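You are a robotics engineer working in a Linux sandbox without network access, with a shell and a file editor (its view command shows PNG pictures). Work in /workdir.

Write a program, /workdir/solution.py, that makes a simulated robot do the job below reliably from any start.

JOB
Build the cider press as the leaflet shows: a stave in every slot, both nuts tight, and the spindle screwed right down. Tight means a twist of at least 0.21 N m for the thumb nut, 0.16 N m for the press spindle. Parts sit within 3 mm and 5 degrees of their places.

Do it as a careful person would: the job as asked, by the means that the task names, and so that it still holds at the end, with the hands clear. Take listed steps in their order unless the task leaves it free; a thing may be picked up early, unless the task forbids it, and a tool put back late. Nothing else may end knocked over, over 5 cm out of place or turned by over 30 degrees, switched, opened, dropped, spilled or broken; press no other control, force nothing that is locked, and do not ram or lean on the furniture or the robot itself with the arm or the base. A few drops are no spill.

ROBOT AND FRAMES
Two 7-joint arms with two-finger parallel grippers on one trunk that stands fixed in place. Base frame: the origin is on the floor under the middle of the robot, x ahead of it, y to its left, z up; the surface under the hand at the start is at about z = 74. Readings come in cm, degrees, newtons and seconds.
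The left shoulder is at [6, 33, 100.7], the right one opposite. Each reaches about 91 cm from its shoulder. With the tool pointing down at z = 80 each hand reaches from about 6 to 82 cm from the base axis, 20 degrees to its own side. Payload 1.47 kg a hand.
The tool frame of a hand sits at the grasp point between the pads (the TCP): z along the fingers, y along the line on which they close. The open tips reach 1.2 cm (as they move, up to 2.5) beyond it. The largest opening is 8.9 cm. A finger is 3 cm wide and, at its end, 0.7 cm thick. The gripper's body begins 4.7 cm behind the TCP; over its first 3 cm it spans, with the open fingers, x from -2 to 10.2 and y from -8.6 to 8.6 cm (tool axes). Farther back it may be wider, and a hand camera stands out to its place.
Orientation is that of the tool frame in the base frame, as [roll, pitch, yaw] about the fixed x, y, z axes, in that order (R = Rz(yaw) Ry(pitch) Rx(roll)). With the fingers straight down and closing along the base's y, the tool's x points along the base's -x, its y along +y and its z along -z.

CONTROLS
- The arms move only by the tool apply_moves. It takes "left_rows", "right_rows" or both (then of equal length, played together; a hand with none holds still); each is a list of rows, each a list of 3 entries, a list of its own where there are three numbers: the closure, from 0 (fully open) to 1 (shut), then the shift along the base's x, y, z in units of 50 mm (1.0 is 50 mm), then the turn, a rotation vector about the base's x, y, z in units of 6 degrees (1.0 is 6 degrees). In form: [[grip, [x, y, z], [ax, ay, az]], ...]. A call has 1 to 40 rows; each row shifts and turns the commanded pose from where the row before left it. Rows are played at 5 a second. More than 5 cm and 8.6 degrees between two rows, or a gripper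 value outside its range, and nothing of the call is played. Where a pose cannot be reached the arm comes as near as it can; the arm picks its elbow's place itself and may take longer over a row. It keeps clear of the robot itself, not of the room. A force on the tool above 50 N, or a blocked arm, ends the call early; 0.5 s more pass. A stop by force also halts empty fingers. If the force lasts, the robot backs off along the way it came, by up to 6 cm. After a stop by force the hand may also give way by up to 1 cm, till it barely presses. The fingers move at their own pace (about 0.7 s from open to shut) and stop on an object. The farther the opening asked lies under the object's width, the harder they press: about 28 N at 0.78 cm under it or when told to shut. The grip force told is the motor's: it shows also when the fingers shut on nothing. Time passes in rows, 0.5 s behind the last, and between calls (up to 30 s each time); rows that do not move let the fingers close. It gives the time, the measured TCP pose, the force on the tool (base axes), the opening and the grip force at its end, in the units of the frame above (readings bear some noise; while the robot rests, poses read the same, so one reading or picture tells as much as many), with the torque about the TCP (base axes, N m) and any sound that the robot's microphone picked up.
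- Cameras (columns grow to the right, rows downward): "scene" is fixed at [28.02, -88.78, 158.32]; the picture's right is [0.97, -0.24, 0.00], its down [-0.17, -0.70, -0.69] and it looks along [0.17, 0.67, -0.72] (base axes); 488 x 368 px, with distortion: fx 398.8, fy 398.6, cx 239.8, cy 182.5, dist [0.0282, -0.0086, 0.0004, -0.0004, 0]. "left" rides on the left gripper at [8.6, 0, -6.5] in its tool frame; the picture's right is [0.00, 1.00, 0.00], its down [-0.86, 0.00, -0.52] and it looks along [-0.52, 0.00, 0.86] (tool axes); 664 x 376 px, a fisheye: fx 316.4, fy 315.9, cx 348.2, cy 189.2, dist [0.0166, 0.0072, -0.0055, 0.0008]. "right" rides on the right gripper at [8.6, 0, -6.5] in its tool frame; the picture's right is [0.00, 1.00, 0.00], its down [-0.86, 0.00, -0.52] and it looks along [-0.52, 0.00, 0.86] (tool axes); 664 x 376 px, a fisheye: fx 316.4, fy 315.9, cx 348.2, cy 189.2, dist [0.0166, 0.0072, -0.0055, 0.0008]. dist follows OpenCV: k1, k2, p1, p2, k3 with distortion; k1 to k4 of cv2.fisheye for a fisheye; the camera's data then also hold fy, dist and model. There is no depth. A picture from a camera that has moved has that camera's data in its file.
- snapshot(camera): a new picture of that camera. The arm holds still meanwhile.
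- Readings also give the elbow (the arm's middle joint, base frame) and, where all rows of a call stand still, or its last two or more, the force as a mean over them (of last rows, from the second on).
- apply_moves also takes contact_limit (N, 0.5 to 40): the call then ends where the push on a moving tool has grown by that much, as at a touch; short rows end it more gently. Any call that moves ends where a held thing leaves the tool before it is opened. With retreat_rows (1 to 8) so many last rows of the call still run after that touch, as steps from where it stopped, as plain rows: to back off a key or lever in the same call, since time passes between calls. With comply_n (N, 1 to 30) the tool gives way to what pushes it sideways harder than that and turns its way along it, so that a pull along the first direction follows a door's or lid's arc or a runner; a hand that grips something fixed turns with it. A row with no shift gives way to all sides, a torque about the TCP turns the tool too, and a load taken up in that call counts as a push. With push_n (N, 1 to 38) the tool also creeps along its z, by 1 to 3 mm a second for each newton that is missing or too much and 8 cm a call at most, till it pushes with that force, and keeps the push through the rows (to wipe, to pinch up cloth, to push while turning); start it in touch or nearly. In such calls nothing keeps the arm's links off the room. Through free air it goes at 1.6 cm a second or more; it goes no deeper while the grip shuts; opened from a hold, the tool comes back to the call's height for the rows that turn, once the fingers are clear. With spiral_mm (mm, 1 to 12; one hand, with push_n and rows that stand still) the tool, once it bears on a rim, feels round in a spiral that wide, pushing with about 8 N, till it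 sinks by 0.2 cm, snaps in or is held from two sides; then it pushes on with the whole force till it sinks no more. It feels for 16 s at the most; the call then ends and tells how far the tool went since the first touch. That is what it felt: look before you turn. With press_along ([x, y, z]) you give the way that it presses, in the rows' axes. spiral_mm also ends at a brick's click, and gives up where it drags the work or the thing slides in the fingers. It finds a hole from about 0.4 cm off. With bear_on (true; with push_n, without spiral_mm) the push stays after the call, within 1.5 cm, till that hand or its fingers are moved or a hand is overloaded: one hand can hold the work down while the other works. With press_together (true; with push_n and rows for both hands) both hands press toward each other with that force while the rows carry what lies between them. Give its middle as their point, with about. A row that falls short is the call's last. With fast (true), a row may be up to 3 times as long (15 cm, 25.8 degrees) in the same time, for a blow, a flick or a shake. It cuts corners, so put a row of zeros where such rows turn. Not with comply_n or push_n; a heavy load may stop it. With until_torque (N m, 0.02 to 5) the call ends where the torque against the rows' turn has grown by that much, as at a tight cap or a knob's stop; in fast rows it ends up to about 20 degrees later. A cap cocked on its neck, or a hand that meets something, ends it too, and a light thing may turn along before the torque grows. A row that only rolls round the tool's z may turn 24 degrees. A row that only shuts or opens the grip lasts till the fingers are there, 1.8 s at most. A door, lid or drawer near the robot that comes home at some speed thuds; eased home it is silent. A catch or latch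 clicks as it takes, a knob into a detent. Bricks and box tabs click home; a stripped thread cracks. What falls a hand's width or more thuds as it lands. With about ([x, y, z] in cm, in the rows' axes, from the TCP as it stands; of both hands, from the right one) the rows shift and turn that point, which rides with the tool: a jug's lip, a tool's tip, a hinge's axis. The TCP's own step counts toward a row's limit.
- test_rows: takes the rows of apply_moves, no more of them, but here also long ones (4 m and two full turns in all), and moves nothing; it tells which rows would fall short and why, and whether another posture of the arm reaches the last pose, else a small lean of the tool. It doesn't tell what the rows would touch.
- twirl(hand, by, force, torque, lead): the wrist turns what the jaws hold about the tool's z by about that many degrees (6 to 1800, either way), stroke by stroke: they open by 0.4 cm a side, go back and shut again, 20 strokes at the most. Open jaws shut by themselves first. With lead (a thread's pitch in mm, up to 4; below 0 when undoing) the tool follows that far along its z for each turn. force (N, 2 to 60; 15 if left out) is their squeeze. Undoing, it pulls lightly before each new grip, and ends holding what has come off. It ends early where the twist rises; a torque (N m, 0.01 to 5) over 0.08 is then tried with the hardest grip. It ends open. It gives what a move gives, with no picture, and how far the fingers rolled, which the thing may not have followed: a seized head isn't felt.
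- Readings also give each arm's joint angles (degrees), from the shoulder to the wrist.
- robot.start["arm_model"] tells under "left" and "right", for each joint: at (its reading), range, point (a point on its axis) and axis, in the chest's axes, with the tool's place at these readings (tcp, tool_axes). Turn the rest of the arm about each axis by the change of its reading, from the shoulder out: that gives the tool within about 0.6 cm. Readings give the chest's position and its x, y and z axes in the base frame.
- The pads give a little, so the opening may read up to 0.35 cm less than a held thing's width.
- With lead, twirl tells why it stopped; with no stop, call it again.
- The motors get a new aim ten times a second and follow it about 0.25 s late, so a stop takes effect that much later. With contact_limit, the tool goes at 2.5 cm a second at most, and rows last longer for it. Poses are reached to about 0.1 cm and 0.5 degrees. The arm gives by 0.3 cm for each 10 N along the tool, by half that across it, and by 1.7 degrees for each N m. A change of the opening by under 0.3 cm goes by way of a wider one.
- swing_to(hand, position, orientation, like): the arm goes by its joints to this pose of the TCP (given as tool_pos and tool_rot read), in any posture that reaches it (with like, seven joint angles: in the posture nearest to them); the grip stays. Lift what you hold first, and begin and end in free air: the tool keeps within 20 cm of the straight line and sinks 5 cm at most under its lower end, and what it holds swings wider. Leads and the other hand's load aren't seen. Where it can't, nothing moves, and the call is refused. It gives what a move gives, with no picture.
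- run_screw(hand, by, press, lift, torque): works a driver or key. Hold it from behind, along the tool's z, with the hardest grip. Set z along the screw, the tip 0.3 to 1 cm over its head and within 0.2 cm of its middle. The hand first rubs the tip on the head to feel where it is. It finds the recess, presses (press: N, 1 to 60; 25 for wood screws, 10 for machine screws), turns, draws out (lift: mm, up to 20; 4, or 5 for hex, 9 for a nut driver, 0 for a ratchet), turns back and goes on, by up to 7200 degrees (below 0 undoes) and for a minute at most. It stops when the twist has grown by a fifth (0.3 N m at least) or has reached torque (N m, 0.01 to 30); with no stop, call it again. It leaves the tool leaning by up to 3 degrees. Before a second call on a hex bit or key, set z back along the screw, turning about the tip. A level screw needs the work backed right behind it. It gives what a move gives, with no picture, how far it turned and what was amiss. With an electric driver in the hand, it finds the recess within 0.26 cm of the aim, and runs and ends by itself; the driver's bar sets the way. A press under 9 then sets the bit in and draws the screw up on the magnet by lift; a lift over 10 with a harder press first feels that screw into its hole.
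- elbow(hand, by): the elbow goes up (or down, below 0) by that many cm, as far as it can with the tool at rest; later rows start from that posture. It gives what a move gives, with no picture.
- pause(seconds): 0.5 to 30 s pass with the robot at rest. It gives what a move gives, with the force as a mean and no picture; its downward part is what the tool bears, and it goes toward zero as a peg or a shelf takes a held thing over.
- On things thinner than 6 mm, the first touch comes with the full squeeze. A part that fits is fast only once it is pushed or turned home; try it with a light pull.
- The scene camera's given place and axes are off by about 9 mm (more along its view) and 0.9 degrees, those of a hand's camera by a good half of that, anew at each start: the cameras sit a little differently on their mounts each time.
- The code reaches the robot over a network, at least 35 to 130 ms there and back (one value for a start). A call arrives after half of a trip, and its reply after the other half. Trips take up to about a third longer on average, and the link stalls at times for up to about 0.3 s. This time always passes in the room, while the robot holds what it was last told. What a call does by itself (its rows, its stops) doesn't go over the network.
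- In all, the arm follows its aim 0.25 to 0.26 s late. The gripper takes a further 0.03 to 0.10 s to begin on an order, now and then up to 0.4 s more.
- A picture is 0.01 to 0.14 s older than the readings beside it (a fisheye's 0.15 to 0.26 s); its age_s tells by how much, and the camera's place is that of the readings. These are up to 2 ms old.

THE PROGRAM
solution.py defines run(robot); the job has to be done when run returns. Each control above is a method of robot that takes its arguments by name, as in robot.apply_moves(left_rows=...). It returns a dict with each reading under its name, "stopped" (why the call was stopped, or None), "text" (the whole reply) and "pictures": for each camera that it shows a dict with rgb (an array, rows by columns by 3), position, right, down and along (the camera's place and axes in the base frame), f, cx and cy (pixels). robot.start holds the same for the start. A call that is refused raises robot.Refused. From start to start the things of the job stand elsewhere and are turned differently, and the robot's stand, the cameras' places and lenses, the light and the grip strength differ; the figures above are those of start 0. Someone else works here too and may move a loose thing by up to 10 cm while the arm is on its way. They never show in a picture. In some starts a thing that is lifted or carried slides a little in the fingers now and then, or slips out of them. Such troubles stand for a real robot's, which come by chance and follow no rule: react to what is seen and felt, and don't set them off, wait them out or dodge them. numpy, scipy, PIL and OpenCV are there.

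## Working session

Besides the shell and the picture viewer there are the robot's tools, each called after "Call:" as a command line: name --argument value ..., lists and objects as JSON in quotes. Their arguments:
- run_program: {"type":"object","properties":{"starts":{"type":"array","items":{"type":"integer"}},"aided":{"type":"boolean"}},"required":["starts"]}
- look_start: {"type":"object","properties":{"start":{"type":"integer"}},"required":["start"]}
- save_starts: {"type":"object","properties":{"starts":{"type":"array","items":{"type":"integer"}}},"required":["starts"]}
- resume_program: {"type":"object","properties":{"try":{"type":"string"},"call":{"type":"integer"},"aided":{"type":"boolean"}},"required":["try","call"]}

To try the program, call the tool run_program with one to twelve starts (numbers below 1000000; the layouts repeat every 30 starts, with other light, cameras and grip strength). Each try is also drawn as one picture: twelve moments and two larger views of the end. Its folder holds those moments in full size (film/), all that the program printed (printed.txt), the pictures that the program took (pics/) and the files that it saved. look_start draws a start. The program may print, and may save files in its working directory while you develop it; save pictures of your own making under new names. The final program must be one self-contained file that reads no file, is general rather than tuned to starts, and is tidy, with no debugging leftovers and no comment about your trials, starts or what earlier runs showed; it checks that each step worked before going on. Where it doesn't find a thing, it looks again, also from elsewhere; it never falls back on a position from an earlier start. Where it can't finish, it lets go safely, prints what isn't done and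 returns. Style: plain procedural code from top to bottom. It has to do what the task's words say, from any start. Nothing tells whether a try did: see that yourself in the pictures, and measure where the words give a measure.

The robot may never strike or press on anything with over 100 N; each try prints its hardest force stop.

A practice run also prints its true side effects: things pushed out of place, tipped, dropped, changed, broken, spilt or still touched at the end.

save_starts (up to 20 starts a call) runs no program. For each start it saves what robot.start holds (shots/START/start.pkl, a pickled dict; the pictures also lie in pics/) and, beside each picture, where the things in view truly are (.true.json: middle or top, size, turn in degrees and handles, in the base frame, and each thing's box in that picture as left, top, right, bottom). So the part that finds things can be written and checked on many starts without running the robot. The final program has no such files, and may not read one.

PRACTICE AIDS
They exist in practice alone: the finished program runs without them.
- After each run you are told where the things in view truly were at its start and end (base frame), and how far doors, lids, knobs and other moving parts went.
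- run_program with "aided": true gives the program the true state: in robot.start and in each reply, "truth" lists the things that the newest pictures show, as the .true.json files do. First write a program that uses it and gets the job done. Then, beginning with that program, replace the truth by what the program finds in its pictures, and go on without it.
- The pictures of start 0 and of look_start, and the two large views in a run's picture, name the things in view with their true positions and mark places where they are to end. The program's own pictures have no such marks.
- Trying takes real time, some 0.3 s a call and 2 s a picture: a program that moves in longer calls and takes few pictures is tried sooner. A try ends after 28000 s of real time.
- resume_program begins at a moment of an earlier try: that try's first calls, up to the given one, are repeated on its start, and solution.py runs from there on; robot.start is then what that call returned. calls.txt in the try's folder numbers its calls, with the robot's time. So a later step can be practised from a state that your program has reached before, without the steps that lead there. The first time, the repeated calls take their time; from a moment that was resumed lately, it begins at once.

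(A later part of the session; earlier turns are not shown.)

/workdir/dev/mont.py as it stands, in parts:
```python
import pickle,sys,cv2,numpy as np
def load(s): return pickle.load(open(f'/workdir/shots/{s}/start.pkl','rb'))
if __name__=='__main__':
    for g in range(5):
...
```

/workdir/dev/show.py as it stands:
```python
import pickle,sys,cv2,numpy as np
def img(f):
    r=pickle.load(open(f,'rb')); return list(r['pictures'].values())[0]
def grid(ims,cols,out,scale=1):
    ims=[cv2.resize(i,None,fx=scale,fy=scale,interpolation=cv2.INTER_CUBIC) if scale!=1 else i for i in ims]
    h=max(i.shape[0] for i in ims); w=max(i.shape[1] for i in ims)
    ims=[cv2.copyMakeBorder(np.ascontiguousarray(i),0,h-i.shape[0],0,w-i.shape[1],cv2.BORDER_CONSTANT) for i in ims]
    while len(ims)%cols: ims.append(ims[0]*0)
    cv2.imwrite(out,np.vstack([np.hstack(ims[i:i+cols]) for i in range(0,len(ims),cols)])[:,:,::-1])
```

View /workdir/view/a.png

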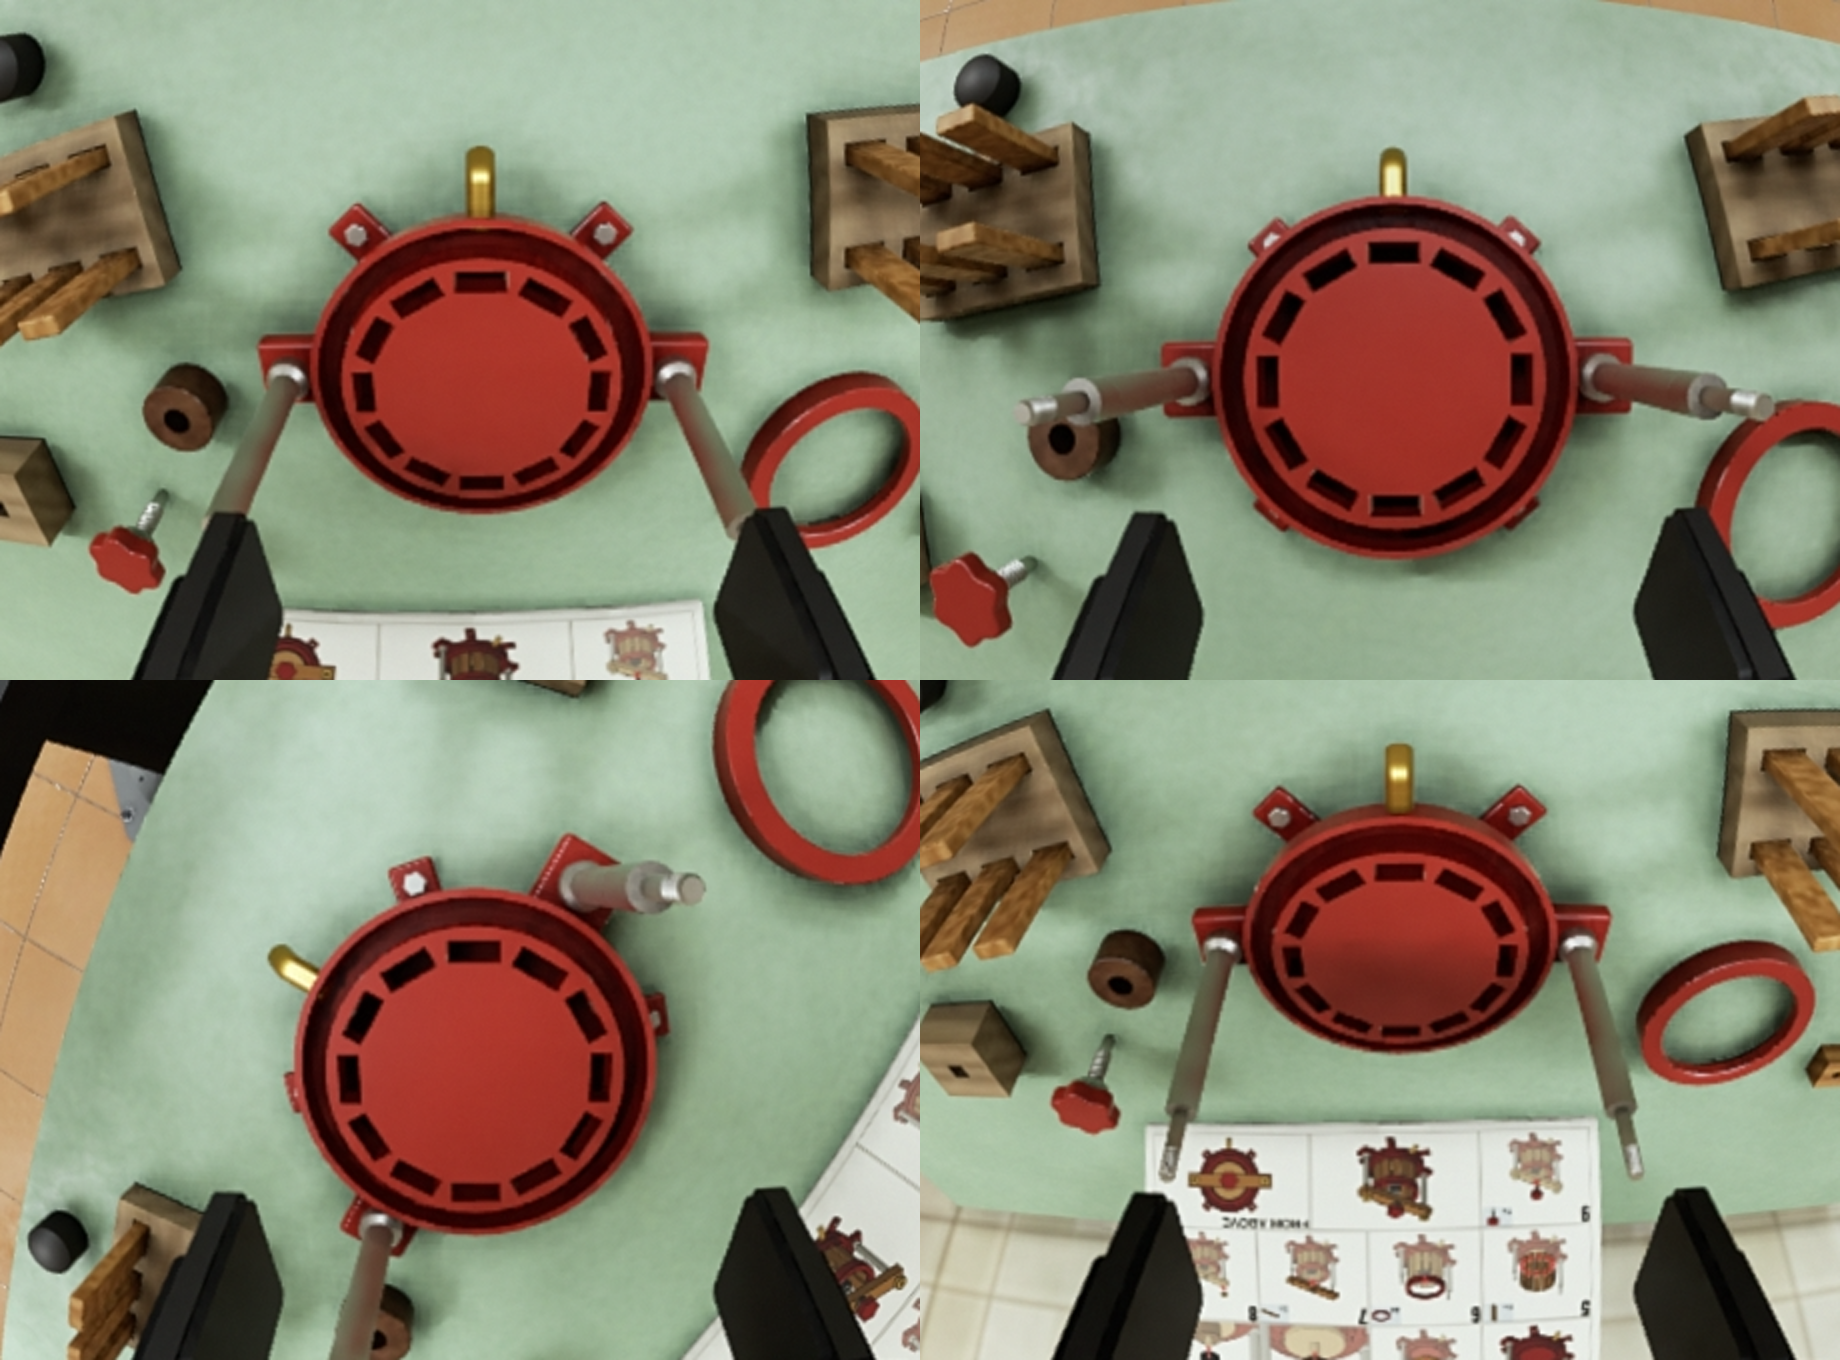

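View /workdir/view/b.png

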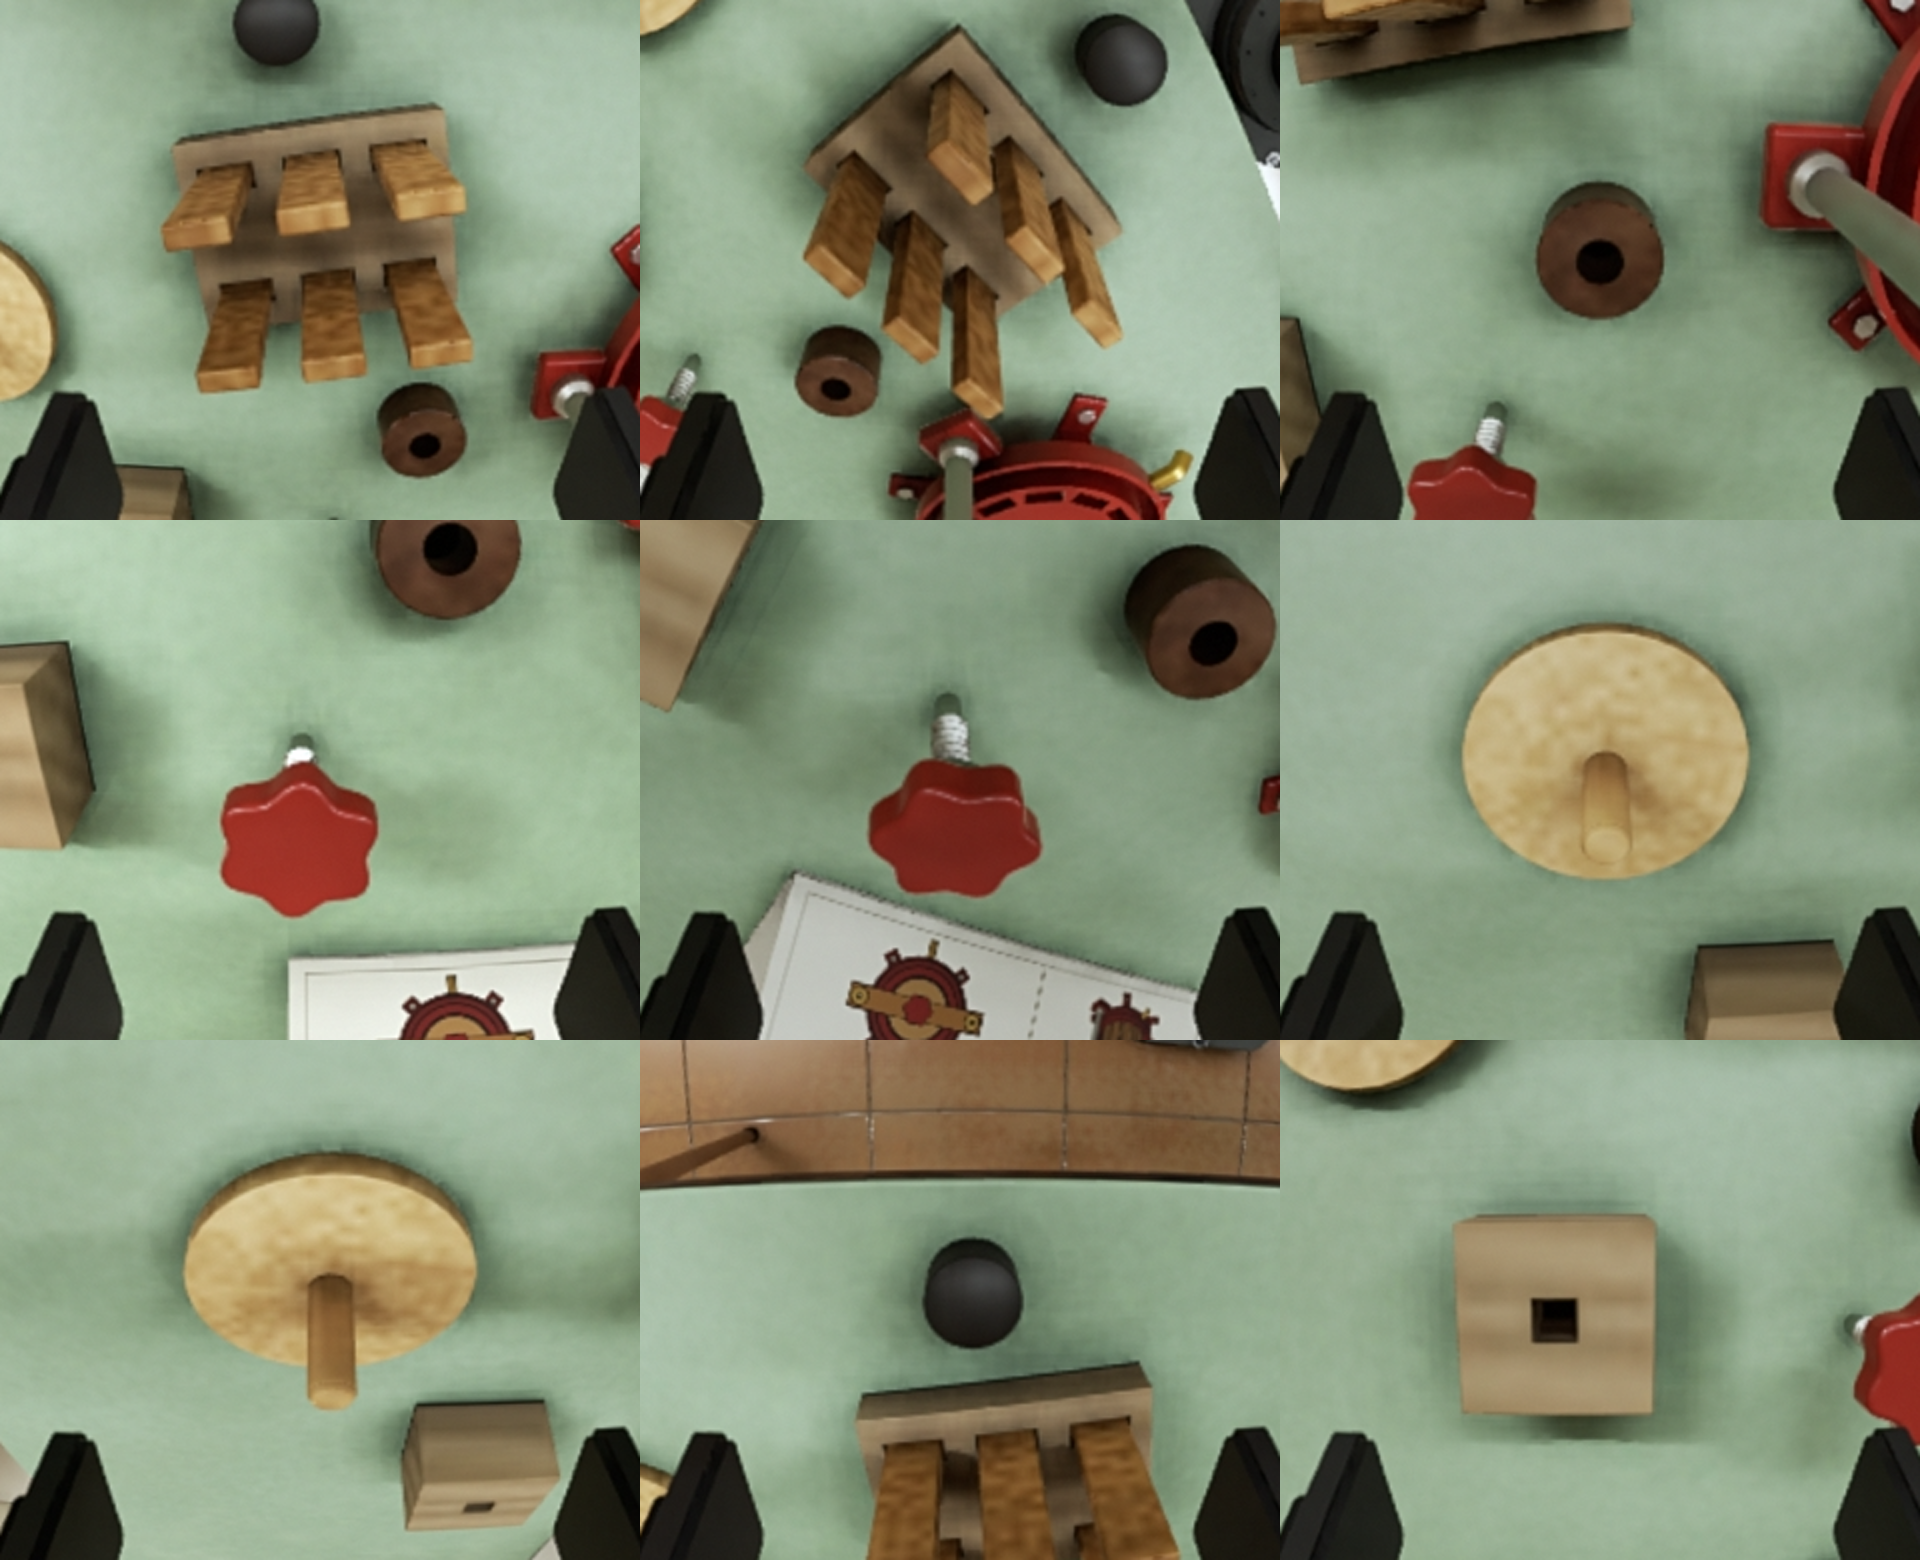

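View /workdir/view/c.png

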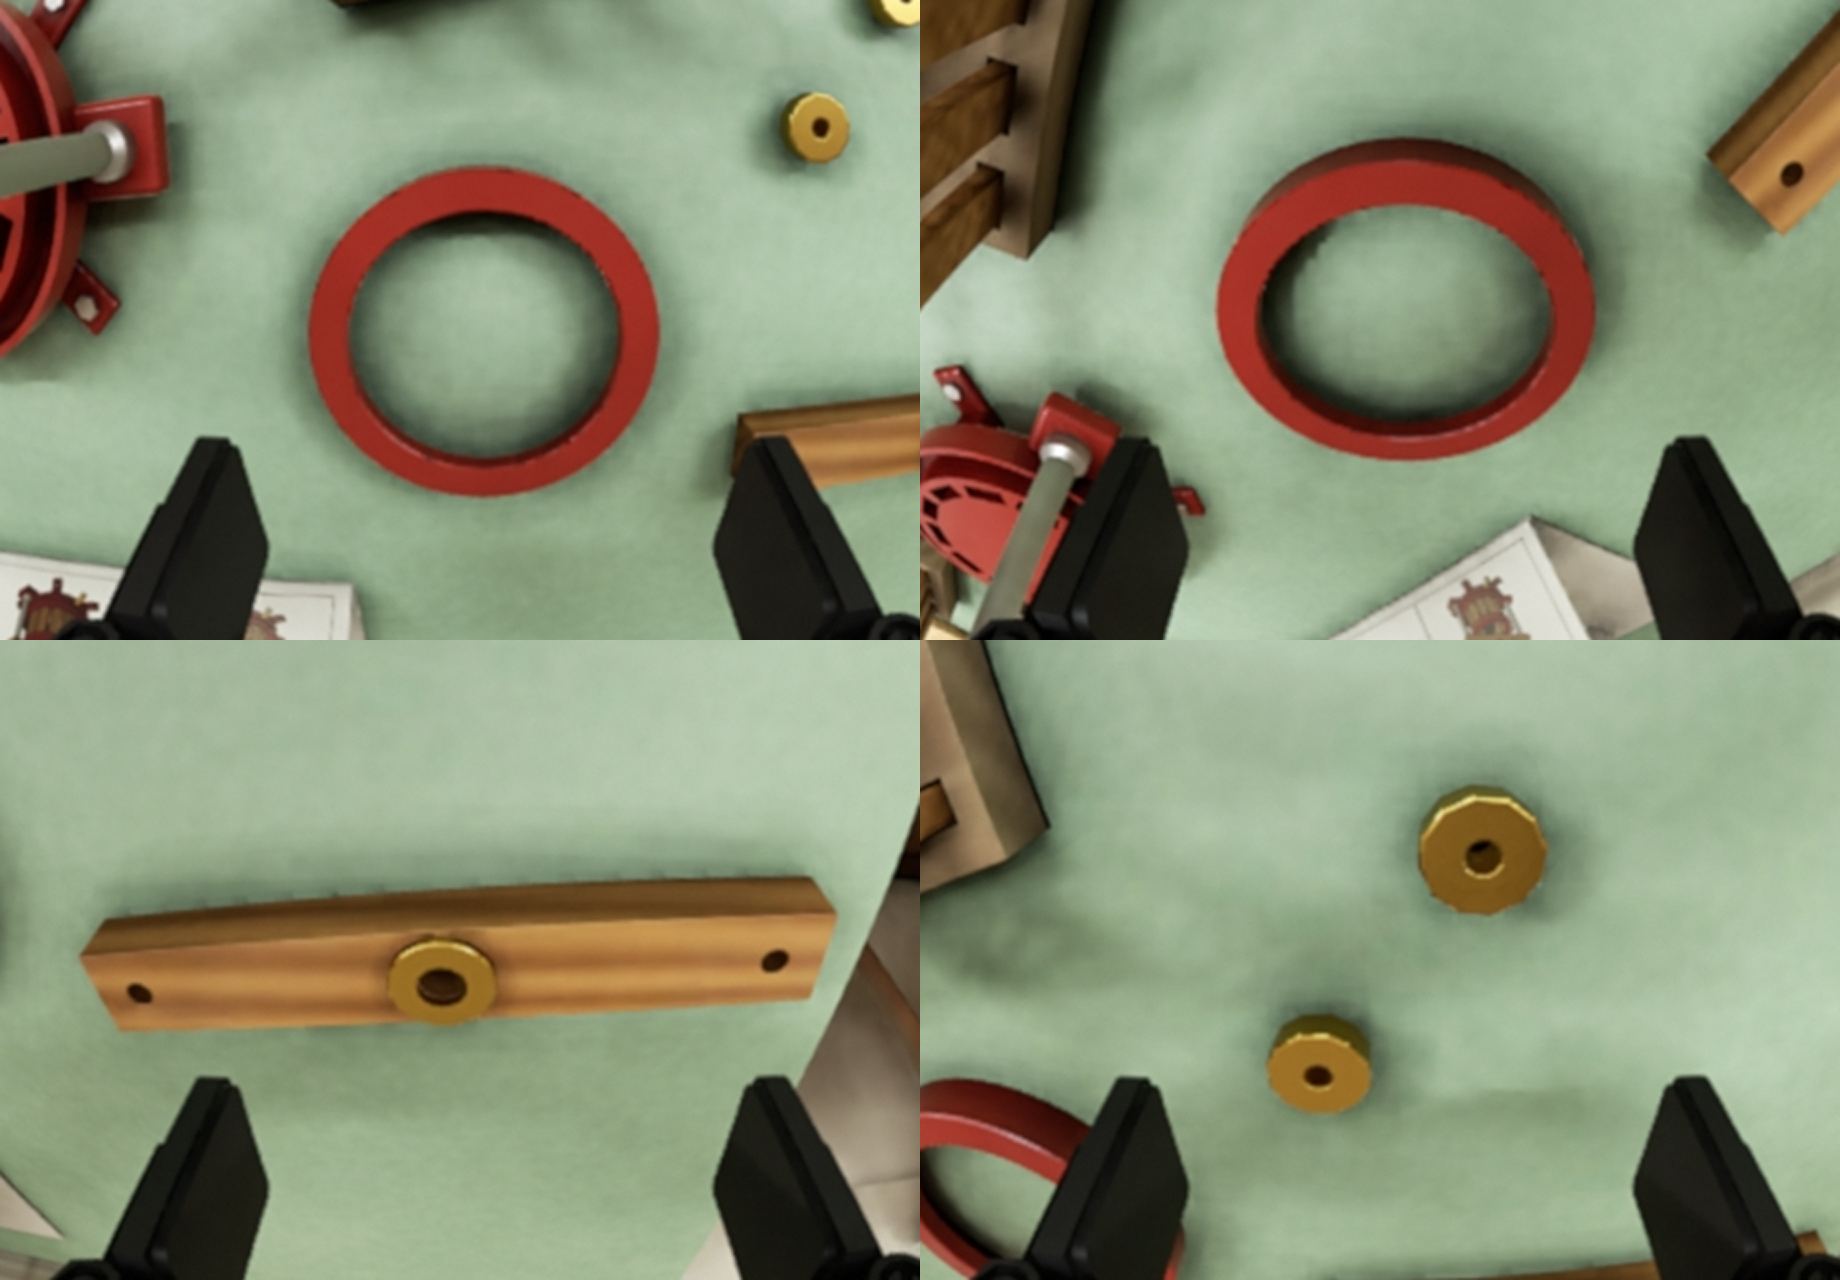

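```bash
cd /workdir
python3 - <<'E'
import pickle,glob,numpy as np
from scipy.spatial.transform import Rotation as Rot
np.set_printoptions(precision=3,suppress=True,linewidth=200)
st=pickle.load(open('shots/0/start.pkl','rb'))
def fk(m,q):
    R=np.eye(3);t=np.zeros(3)
    for a,p,ax,qq in zip(m['at'],m['point'],m['axis'],q):
        Ri=Rot.from_rotvec(np.array(ax)/np.linalg.norm(ax)*np.radians(qq-a)).as_matrix()
        t=t+R@(np.array(p)-Ri@p); R=R@Ri
    return R@m['tcp']+t+[0,0,100.7], R@np.array(m['tool_axes']).T
for f in sorted(glob.glob('runs/006_start0/*.pkl')):
    r=pickle.load(open(f,'rb')); h,p=list(r['pictures'].items())[0]
    R=Rot.from_euler('xyz',r[h+'_tool_rot'],degrees=True).as_matrix(); t=np.array(r[h+'_tool_pos'])
    C=np.array([p['right'],p['down'],p['along']]).T
    tf,Rf=fk(st['arm_model'][h],r[h+'_joint angles'])
    print(f[-6:-4],h[0],R.T@(p['position']-t),Rot.from_matrix(R.T@C).as_euler('xyz',degrees=True),'fk',tf-t,Rot.from_matrix(Rf@R.T).as_rotvec(degrees=True))
for s in range(6):
  r=pickle.load(open(f'shots/{s}/start.pkl','rb'))
  for h in('left','right'):
    p=r['pictures'][h]
    R=Rot.from_euler('xyz',r[h+'_tool_rot'],degrees=True).as_matrix(); t=np.array(r[h+'_tool_pos'])
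    C=np.array([p['right'],p['down'],p['along']]).T
    print(s,h[0],R.T@(p['position']-t),Rot.from_matrix(R.T@C).as_euler('xyz',degrees=True),p['f'],p['fy'],p['cx'],p['cy'],p['dist'])
E
```

```text
b0 r [ 8.601  0.019 -6.575] [-31.213   0.158  90.052] fk [0.036 0.012 0.05 ] [ 0.033 -0.099 -0.048]
b1 r [ 8.658  0.023 -6.559] [-31.159   0.151  89.967] fk [-0.019  0.016  0.044] [0.047 0.003 0.032]
b2 r [ 8.59   0.002 -6.533] [-31.127   0.037  90.003] fk [-0.01   0.073  0.037] [-0.028 -0.1    0.04 ]
b3 r [ 8.589  0.003 -6.552] [-31.21   -0.002  89.943] fk [-0.032  0.013  0.026] [ 0.007 -0.054  0.048]
b4 r [ 8.629 -0.068 -6.59 ] [-31.115   0.104  90.028] fk [-0.007  0.022  0.002] [-0.024 -0.011  0.124]
b5 r [ 8.752  0.008 -6.489] [-31.193  -0.001  89.933] fk [ 0.001 -0.026 -0.023] [-0.01  -0.016 -0.   ]
b6 r [ 8.581  0.027 -6.535] [-31.143   0.092  90.112] fk [ 0.008 -0.032 -0.003] [-0.029 -0.057 -0.072]
c0 l [ 8.974 -0.41  -6.337] [-31.164   0.341  90.367] fk [ 0.021  0.018 -0.067] [ 0.065 -0.034 -0.023]
c1 l [ 8.766 -0.162 -6.466] [-31.096   0.146  89.958] fk [-0.044 -0.035 -0.028] [ 0.003  0.11  -0.002]
c2 l [ 8.769 -0.171 -6.509] [-31.166   0.068  89.952] fk [0.051 0.03  0.048] [-0.02  -0.115  0.066]
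c3 l [ 8.539 -0.217 -6.555] [-31.013   0.013  90.002] fk [0.015 0.023 0.018] [0.084 0.044 0.048]
c4 l [ 8.773 -0.04  -6.482] [-31.157   0.035  89.985] fk [ 0.005  0.001 -0.027] [ 0.03  -0.025 -0.077]
h0 r [ 8.612  0.067 -6.55 ] [-31.147   0.128  89.971] fk [ 0.029 -0.025  0.039] [-0.018 -0.044 -0.102]
m0 l [ 8.74  -0.146 -6.473] [-31.17    0.102  90.009] fk [-0.018  0.032  0.011] [ 0.075 -0.008 -0.061]
m1 l [ 8.77  -0.081 -6.493] [-31.144   0.052  90.018] fk [-0.011 -0.019 -0.051] [ 0.029  0.025 -0.099]
n0 l [ 8.708 -0.173 -6.521] [-30.939   0.206  90.082] fk [0.006 0.01  0.027] [-0.052  0.027  0.041]
n1 l [ 8.608 -0.208 -6.544] [-31.014   0.089  90.019] fk [0.002 0.003 0.009] [ 0.02   0.009 -0.036]
o0 l [ 8.787 -0.112 -6.463] [-31.144   0.036  90.046] fk [0.034 0.079 0.043] [-0.013 -0.031  0.056]
o1 l [ 8.577 -0.223 -6.467] [-30.968   0.046  90.07 ] fk [ 0.008 -0.017 -0.034] [-0.017  0.057  0.014]
p0 r [ 8.584  0.127 -6.541] [-31.091   0.082  89.969] fk [ 0.014  0.059 -0.047] [-0.028  0.07  -0.027]
p1 r [ 8.594  0.006 -6.542] [-31.198   0.083  90.064] fk [ 0.029  0.019 -0.023] [-0.022 -0.029  0.034]
r0 r [ 8.615  0.013 -6.576] [-31.172   0.085  90.038] fk [ 0.017 -0.009  0.02 ] [-0.008 -0.076 -0.025]
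r1 r [ 8.567 -0.007 -6.54 ] [-31.156   0.178  90.01 ] fk [-0.005 -0.025 -0.003] [-0.024 -0.07  -0.02 ]
s0 r [ 8.601  0.029 -6.535] [-31.132   0.086  89.933] fk [-0.033  0.024  0.018] [-0.038  0.022  0.121]
s1 r [ 8.591  0.008 -6.535] [-31.226   0.1    90.045] fk [ 0.017 -0.009 -0.032] [-0.046 -0.048  0.001]
s2 r [ 8.612  0.041 -6.535] [-31.256   0.053  90.07 ] fk [-0.022 -0.084 -0.064] [ 0.008  0.028 -0.138]
t0 r [ 8.576  0.039 -6.572] [-31.106   0.186  89.933] fk [-0.016 -0.    -0.012] [0.009 0.025 0.003]
0 l [ 8.75 -0.12 -6.52] [-31.139   0.107  90.029] 316.4 315.9 348.2 189.2 [ 0.017  0.007 -0.005  0.001]
0 r [ 8.61  0.03 -6.56] [-31.159   0.114  90.011] 316.4 315.9 348.2 189.2 [ 0.017  0.007 -0.005  0.001]
1 l [ 8.52 -0.1  -6.5 ] [-31.059   0.02   90.029] 316.4 315.9 348.2 189.2 [ 0.017  0.007 -0.005  0.001]
1 r [ 8.65  0.05 -6.54] [-31.072   0.021  90.018] 316.4 315.9 348.2 189.2 [ 0.017  0.007 -0.005  0.001]
2 l [ 8.76 -0.11 -6.48] [-31.118   0.033  90.06 ] 316.4 315.9 348.2 189.2 [ 0.017  0.007 -0.005  0.001]
2 r [ 8.62  0.03 -6.55] [-31.118   0.017  90.073] 316.4 315.9 348.2 189.2 [ 0.017  0.007 -0.005  0.001]
3 l [ 8.72  0.14 -6.48] [-31.177  -0.018  89.857] 316.4 315.9 348.2 189.2 [ 0.017  0.007 -0.005  0.001]
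3 r [ 8.65  0.   -6.55] [-31.177  -0.052  89.869] 316.4 315.9 348.2 189.2 [ 0.017  0.007 -0.005  0.001]
4 l [ 8.5  -0.07 -6.52] [-31.172  -0.009  90.013] 316.4 315.9 348.2 189.2 [ 0.017  0.007 -0.005  0.001]
4 r [ 8.67  0.01 -6.53] [-31.159  -0.025  90.011] 316.4 315.9 348.2 189.2 [ 0.017  0.007 -0.005  0.001]
5 l [ 8.57 -0.13 -6.46] [-31.139   0.024  90.018] 316.4 315.9 348.2 189.2 [ 0.017  0.007 -0.005  0.001]
5 r [ 8.64  0.05 -6.54] [-31.148  -0.001  90.007] 316.4 315.9 348.2 189.2 [ 0.017  0.007 -0.005  0.001]
```

```bash
cd /workdir; cat > dev/vis0.py <<'E'
import numpy as np, cv2, pickle
from scipy.spatial.transform import Rotation as Rot
from scipy.optimize import least_squares
from scipy import ndimage
np.set_printoptions(precision=3,suppress=True,linewidth=200)
def load(f):
    r=pickle.load(open(f,'rb')); return list(r['pictures'].values())[0]
def cam(p, m=np.zeros(6)):
    R=np.array([p['right'],p['down'],p['along']]).T
    u,_,vt=np.linalg.svd(R); R=u@vt
    return dict(p, R=R@Rot.from_rotvec(m[3:],degrees=True).as_matrix(), t=np.array(p['position'])+R@m[:3])
def project(c,P):
    q=(np.asarray(P,float)-c['t'])@c['R']
    r=np.maximum(np.hypot(q[...,0],q[...,1]),1e-9); th=np.arctan2(r,q[...,2]); t2=th*th; k=c['dist']
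    d=th*(1+t2*(k[0]+t2*(k[1]+t2*(k[2]+t2*k[3]))))/r
    return np.stack([c['f']*d*q[...,0]+c['cx'],c['fy']*d*q[...,1]+c['cy']],-1)
def rays(c,uv):
    uv=np.asarray(uv,float); x=(uv[...,0]-c['cx'])/c['f']; y=(uv[...,1]-c['cy'])/c['fy']
    d=np.maximum(np.hypot(x,y),1e-9); th=d.copy(); k=c['dist']
    for _ in range(6):
        t2=th*th; th=d/(1+t2*(k[0]+t2*(k[1]+t2*(k[2]+t2*k[3]))))
    return np.stack([np.sin(th)*x/d,np.sin(th)*y/d,np.cos(th)],-1)@c['R'].T
def onplane(c,uv,z):
    d=rays(c,uv); return c['t']+d*((z-c['t'][2])/d[...,2])[...,None]
def sample(im,uv):
    uv=uv.astype(np.float32); s=uv.shape[:-1]
    if uv.ndim==2: uv=uv[None]
    o=cv2.remap(im,uv[...,0],uv[...,1],cv2.INTER_CUBIC)
    return o.reshape(s+im.shape[2:])
def ortho(c,ctr,half,z,res=0.05,yaw=0):
    n=int(half/res); g=np.arange(-n,n+1)*res
    X,Y=np.meshgrid(g,g,indexing='ij'); a=np.radians(yaw)
    P=np.stack([ctr[0]+X*np.cos(a)-Y*np.sin(a),ctr[1]+X*np.sin(a)+Y*np.cos(a),0*X+z],-1)
    return sample(c['rgb'],project(c,P))
def edges(im,uv,nrm,reach):
    s=np.arange(-reach-1,reach+1.01,0.25)
    pr=ndimage.map_coordinates(im,[uv[:,1,None]+nrm[:,1,None]*s,uv[:,0,None]+nrm[:,0,None]*s],order=1,mode='nearest')
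    g=ndimage.gaussian_filter1d(pr,2.5,axis=1,order=1,mode='nearest')*4
    i=g[:,4:-4].argmax(1)+4; k=np.arange(len(uv))
    a,b,c=g[k,i-1],g[k,i],g[k,i+1]
    off=s[i]+0.25*np.clip((a-c)/(2*(a-2*b+c)-1e-9),-1,1)
    return off,np.where((b>=a)&(b>=c),b,0)
def rot2(a):
    a=np.radians(a); return np.array([[np.cos(a),-np.sin(a),0],[np.sin(a),np.cos(a),0],[0,0,1]])
def rect(hx,hy,nx,ny,f=0.7):
    P=[];N=[]
    for s in(-1,1):
        for t in np.linspace(-f,f,ny): P.append([s*hx,t*hy,0]);N.append([s,0,0])
        for t in np.linspace(-f,f,nx): P.append([t*hx,s*hy,0]);N.append([0,s,0])
    return np.array(P,float),np.array(N,float)
def imnormal(c,P,N):
    T=np.cross([0,0,1],N); uv=project(c,P); t=project(c,P+T*.01)-uv; n=np.stack([t[:,1],-t[:,0]],1)
    n/=np.linalg.norm(n,axis=1)[:,None]; n*=np.sign(((project(c,P+N*.01)-uv)*n).sum(1))[:,None]
    return uv,n
E
cat > dev/cal0.py <<'E'
import sys; sys.path.insert(0,'/workdir/dev')
from vis0 import *
def slots(b):
    P0,N0=rect(b[5],b[6],2,5,0.6); P=[];N=[]
    for k in range(12):
        R=rot2(b[3]+30*k); P.append((P0+[b[4],0,0])@R.T+b[:3]); N.append(N0@R.T)
    return np.vstack(P),np.vstack(N)
def blobs(p):
    im=p['rgb'].astype(np.float32); red=im[...,0]-im[...,1]
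    m=(red>75)
    lab,n=ndimage.label(m); c=lab[int(p['cy']),int(p['cx'])]
    big=np.argmax(np.bincount(lab.ravel())[1:])+1
    d=lab==big; h=ndimage.binary_fill_holes(d)&~d
    l,n=ndimage.label(h); out=[]
    for i in range(1,n+1):
        yy,xx=np.nonzero(l==i)
        if 60<len(yy)<600: out.append((xx.mean(),yy.mean()))
    return np.array(out)
def calib(ps,b,verbose=True):
    m=np.zeros(6); b=np.array(b,float)
    B=[blobs(p) for p in ps]
    def r0(x):
        out=[]
        a=np.radians(x[9]+30*np.arange(12)); C=np.stack([x[6]+x[10]*np.cos(a),x[7]+x[10]*np.sin(a),0*a+x[8]],1)
        for p,bl in zip(ps,B):
            uv=project(cam(p,x[:6]),C); d=bl[:,None]-uv[None]; j=np.linalg.norm(d,axis=2).argmin(1); out.append(d[np.arange(len(bl)),j].ravel())
        return np.concatenate(out+[x[:6]*.3])
    x=least_squares(r0,np.r_[m,b[:5]],loss='soft_l1').x; m=x[:6]; b[:5]=x[6:]
    print([len(x) for x in B],m,b)
    for reach in (3,2,1.5):
        obs=[]
        for p in ps:
            c=cam(p,m); P,N=slots(b); uv,n=imnormal(c,P,N)
            off,g=edges(p['rgb'][...,0].astype(np.float32),uv,n,reach); ok=g>12
            obs.append((uv+n*off[:,None],n,ok))
        def res(x,split=False):
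            P,_=slots(x[6:13]); out=[(((project(cam(p,x[:6]),P)-e)*n).sum(1))[ok] for p,(e,n,ok) in zip(ps,obs)]
            return out if split else np.concatenate(out+[x[:6]*.3])
        s=least_squares(res,np.r_[m,b],loss='cauchy',f_scale=0.3); m=s.x[:6]; b=s.x[6:]
        print(m,b,[ (len(o),round(float(np.median(abs(o))),3)) for o in res(s.x,True)])
    print('sd',np.sqrt(np.diag(np.linalg.inv(s.jac.T@s.jac)))*.2)
    for p,(e,n,ok) in zip(ps,obs):
        def r1(y):
            P,_=slots(np.r_[y,b[4:]]); return (((project(cam(p,m),P)-e)*n).sum(1))[ok]
        print('  single',least_squares(r1,b[:4],loss='cauchy',f_scale=.3).x-b[:4])
    return m,b
if __name__=='__main__':
    R='/workdir/runs/006_start0/'
    mr,br=calib([load(R+f'b{i}.pkl') for i in range(7)],[53.5,-9.5,78,0,6.1,.6,1.3])
    ml,bl=calib([load(R+f'c{i}.pkl') for i in range(5)],[53.5,-9.5,78,0,6.1,.6,1.3])
    pickle.dump((mr,br,ml,bl),open('/workdir/dev/cal0.pkl','wb'))
E
python3 dev/cal0.py
```

```text
[10, 12, 12, 12, 12, 12, 5] [-0.115  0.31   0.03   0.73  -0.666  1.45 ] [53.498 -9.895 78.963 -1.359  5.874  0.6    1.3  ]
[ 0.446  0.116  0.149  0.288 -1.722  1.845] [53.495 -9.912 79.082 -1.945  5.847  0.495  1.182] [(168, 0.153), (166, 1.187), (168, 0.39), (168, 0.581), (168, 0.776), (168, 0.282), (167, 0.165)]
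[ 0.447  0.109  0.142  0.276 -1.721  1.849] [53.494 -9.911 79.083 -1.945  5.848  0.495  1.181] [(168, 0.145), (165, 1.166), (168, 0.395), (168, 0.587), (167, 0.773), (168, 0.276), (168, 0.163)]
[ 0.457  0.11   0.144  0.277 -1.74   1.862] [53.494 -9.911 79.085 -1.965  5.847  0.494  1.181] [(168, 0.142), (156, 1.134), (168, 0.39), (168, 0.584), (165, 0.768), (168, 0.276), (168, 0.167)]
sd [0.04  0.028 0.033 0.055 0.076 0.071 0.003 0.003 0.011 0.089 0.008 0.002 0.003]
  single [ 0.014  0.015  0.001 -0.087]
  single [0.083 0.121 0.011 0.28 ]
  single [ 0.004 -0.022 -0.144  0.03 ]
  single [ 0.087 -0.019 -0.048 -0.136]
  single [-0.074  0.093 -0.027 -0.241]
  single [-0.022 -0.013 -0.011  0.272]
  single [-0.053  0.     0.059 -0.342]
[12, 12, 12, 12, 12] [ 0.068  0.847 -0.428  0.039 -0.448  0.642] [53.372 -9.787 79.674 -0.578  5.873  0.6    1.3  ]
[ 0.207  0.795 -0.688 -0.324 -0.62   1.308] [53.399 -9.718 80.054 -1.293  5.867  0.482  1.177] [(168, 0.206), (168, 0.218), (168, 0.122), (168, 0.133), (168, 0.165)]
[ 0.183  0.763 -0.644 -0.334 -0.588  1.219] [53.396 -9.728 79.99  -1.205  5.87   0.483  1.172] [(168, 0.194), (168, 0.216), (168, 0.129), (168, 0.127), (168, 0.164)]
[ 0.184  0.764 -0.644 -0.334 -0.589  1.221] [53.396 -9.728 79.991 -1.208  5.87   0.483  1.172] [(168, 0.193), (168, 0.216), (168, 0.129), (168, 0.124), (168, 0.165)]
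sd [0.061 0.072 0.106 0.059 0.085 0.251 0.008 0.029 0.159 0.263 0.009 0.001 0.003]
  single [-0.    -0.061 -0.091 -0.119]
  single [ 0.006  0.038  0.017 -0.064]
  single [-0.006  0.004  0.042 -0.128]
  single [ 0.01  -0.021 -0.041 -0.029]
  single [-0.006 -0.004  0.025  0.254]
```

```bash
cd /workdir; cat > dev/orth30.py <<'E'
import sys; sys.path.insert(0,'/workdir/dev')
from vis0 import *
from show import grid
ims=[]
for s in range(30):
    st=pickle.load(open(f'/workdir/shots/{s}/start.pkl','rb'))
    g=np.arange(15,100,.36); h=np.arange(-75,65,.36); X,Y=np.meshgrid(g[::-1],h[::-1],indexing='ij')
    P=np.stack([X,Y,0*X+76],-1)
    a=[sample(st['pictures'][k]['rgb'],project(cam(st['pictures'][k]),P)) for k in('left','right')]
    ym=(st['left_tool_pos'][1]+st['right_tool_pos'][1])/2
    im=np.where((Y>ym+8)[...,None],a[0],a[1]).copy()
    for y in(33,-33): cv2.circle(im,(int((65-y)/.36),int((100-6)/.36)),int(71/.36),(0,0,255),1)
    cv2.putText(im,str(s),(3,20),0,.7,(255,255,0),2); ims.append(im)
    o=[]
    for k in('left','right'):
        r=st['pictures'][k]['rgb'].reshape(-1,3).astype(float); m=(r[:,1]>r[:,0]*1.03)&(r[:,1]>r[:,2]*1.03)&(r[:,1]>60); o.append(np.median(r[m],0).astype(int))
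    print(s,*o,st['left_tool_pos'],st['right_tool_pos'])
grid(ims,5,'/workdir/view/a.png')
E
python3 dev/orth30.py
```

```text
0 [159 179 153] [164 189 160] [38.29, 8.16, 106.45] [34.1, -19.24, 116.01]
1 [175 185 150] [189 207 169] [34.24, 19.02, 115.18] [38.68, -6.15, 110.77]
2 [139 157 130] [148 168 142] [35.83, 15.78, 109.0] [35.94, -15.56, 109.03]
3 [180 193 159] [173 195 161] [37.41, 11.64, 112.38] [41.97, -19.56, 107.07]
4 [144 166 128] [142 171 135] [36.65, 13.8, 107.78] [34.13, -19.19, 114.19]
5 [177 192 158] [175 193 157] [43.78, 22.5, 108.08] [36.17, -15.04, 113.14]
6 [153 171 142] [159 172 137] [35.43, 16.64, 109.35] [36.77, -13.49, 112.18]
7 [145 163 133] [132 150 119] [34.41, 18.72, 112.29] [38.12, -8.98, 116.13]
8 [182 200 167] [167 184 157] [42.72, 17.75, 106.59] [36.69, -13.73, 108.42]
9 [157 169 132] [162 172 134] [39.75, 23.72, 107.32] [37.25, -12.09, 108.21]
10 [143 166 137] [147 172 145] [30.81, 24.2, 116.8] [39.1, -2.35, 114.88]
11 [142 160 128] [123 139 113] [42.85, 47.64, 107.68] [46.25, -1.85, 110.11]
12 [135 159 126] [137 158 121] [38.31, 8.13, 114.51] [41.9, -19.65, 108.15]
13 [163 176 142] [184 200 161] [38.61, 6.62, 107.68] [32.7, -21.57, 115.91]
14 [174 183 156] [192 204 175] [38.73, 25.32, 114.61] [38.14, -8.95, 112.12]
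15 [156 175 147] [160 173 142] [31.87, 3.41, 117.29] [34.14, -19.17, 115.09]
16 [164 179 139] [176 187 147] [41.71, 20.06, 106.65] [37.71, -10.55, 106.58]
17 [167 186 150] [158 177 145] [38.35, 7.87, 112.05] [37.08, -27.7, 109.26]
18 [125 145 119] [130 151 122] [39.41, 24.26, 107.14] [38.48, -7.24, 114.4]
19 [166 184 165] [142 174 165] [34.43, 18.65, 113.41] [38.19, -8.65, 109.66]
20 [192 206 175] [170 183 152] [35.79, 15.89, 112.92] [36.73, -13.51, 116.84]
21 [186 205 171] [154 171 140] [37.69, 26.88, 111.84] [38.38, -7.82, 106.95]
22 [152 171 146] [152 168 143] [40.73, 21.97, 107.44] [37.43, -11.53, 107.44]
23 [158 186 149] [170 193 148] [32.0, 22.57, 113.6] [38.16, -8.78, 112.57]
24 [142 161 124] [137 154 120] [35.59, 16.32, 111.98] [36.85, -13.23, 107.69]
25 [180 198 159] [183 199 165] [34.11, 19.26, 114.42] [37.99, -9.59, 106.86]
26 [138 157 118] [137 154 113] [37.22, 27.5, 113.69] [38.33, -7.94, 110.83]
27 [154 173 135] [153 168 135] [31.67, 23.04, 117.26] [38.62, -6.55, 106.49]
28 [189 204 174] [183 199 168] [34.43, 18.62, 113.34] [31.8, -3.96, 116.13]
29 [152 176 141] [143 161 123] [40.72, 22.04, 107.68] [37.26, -12.09, 113.15]
```

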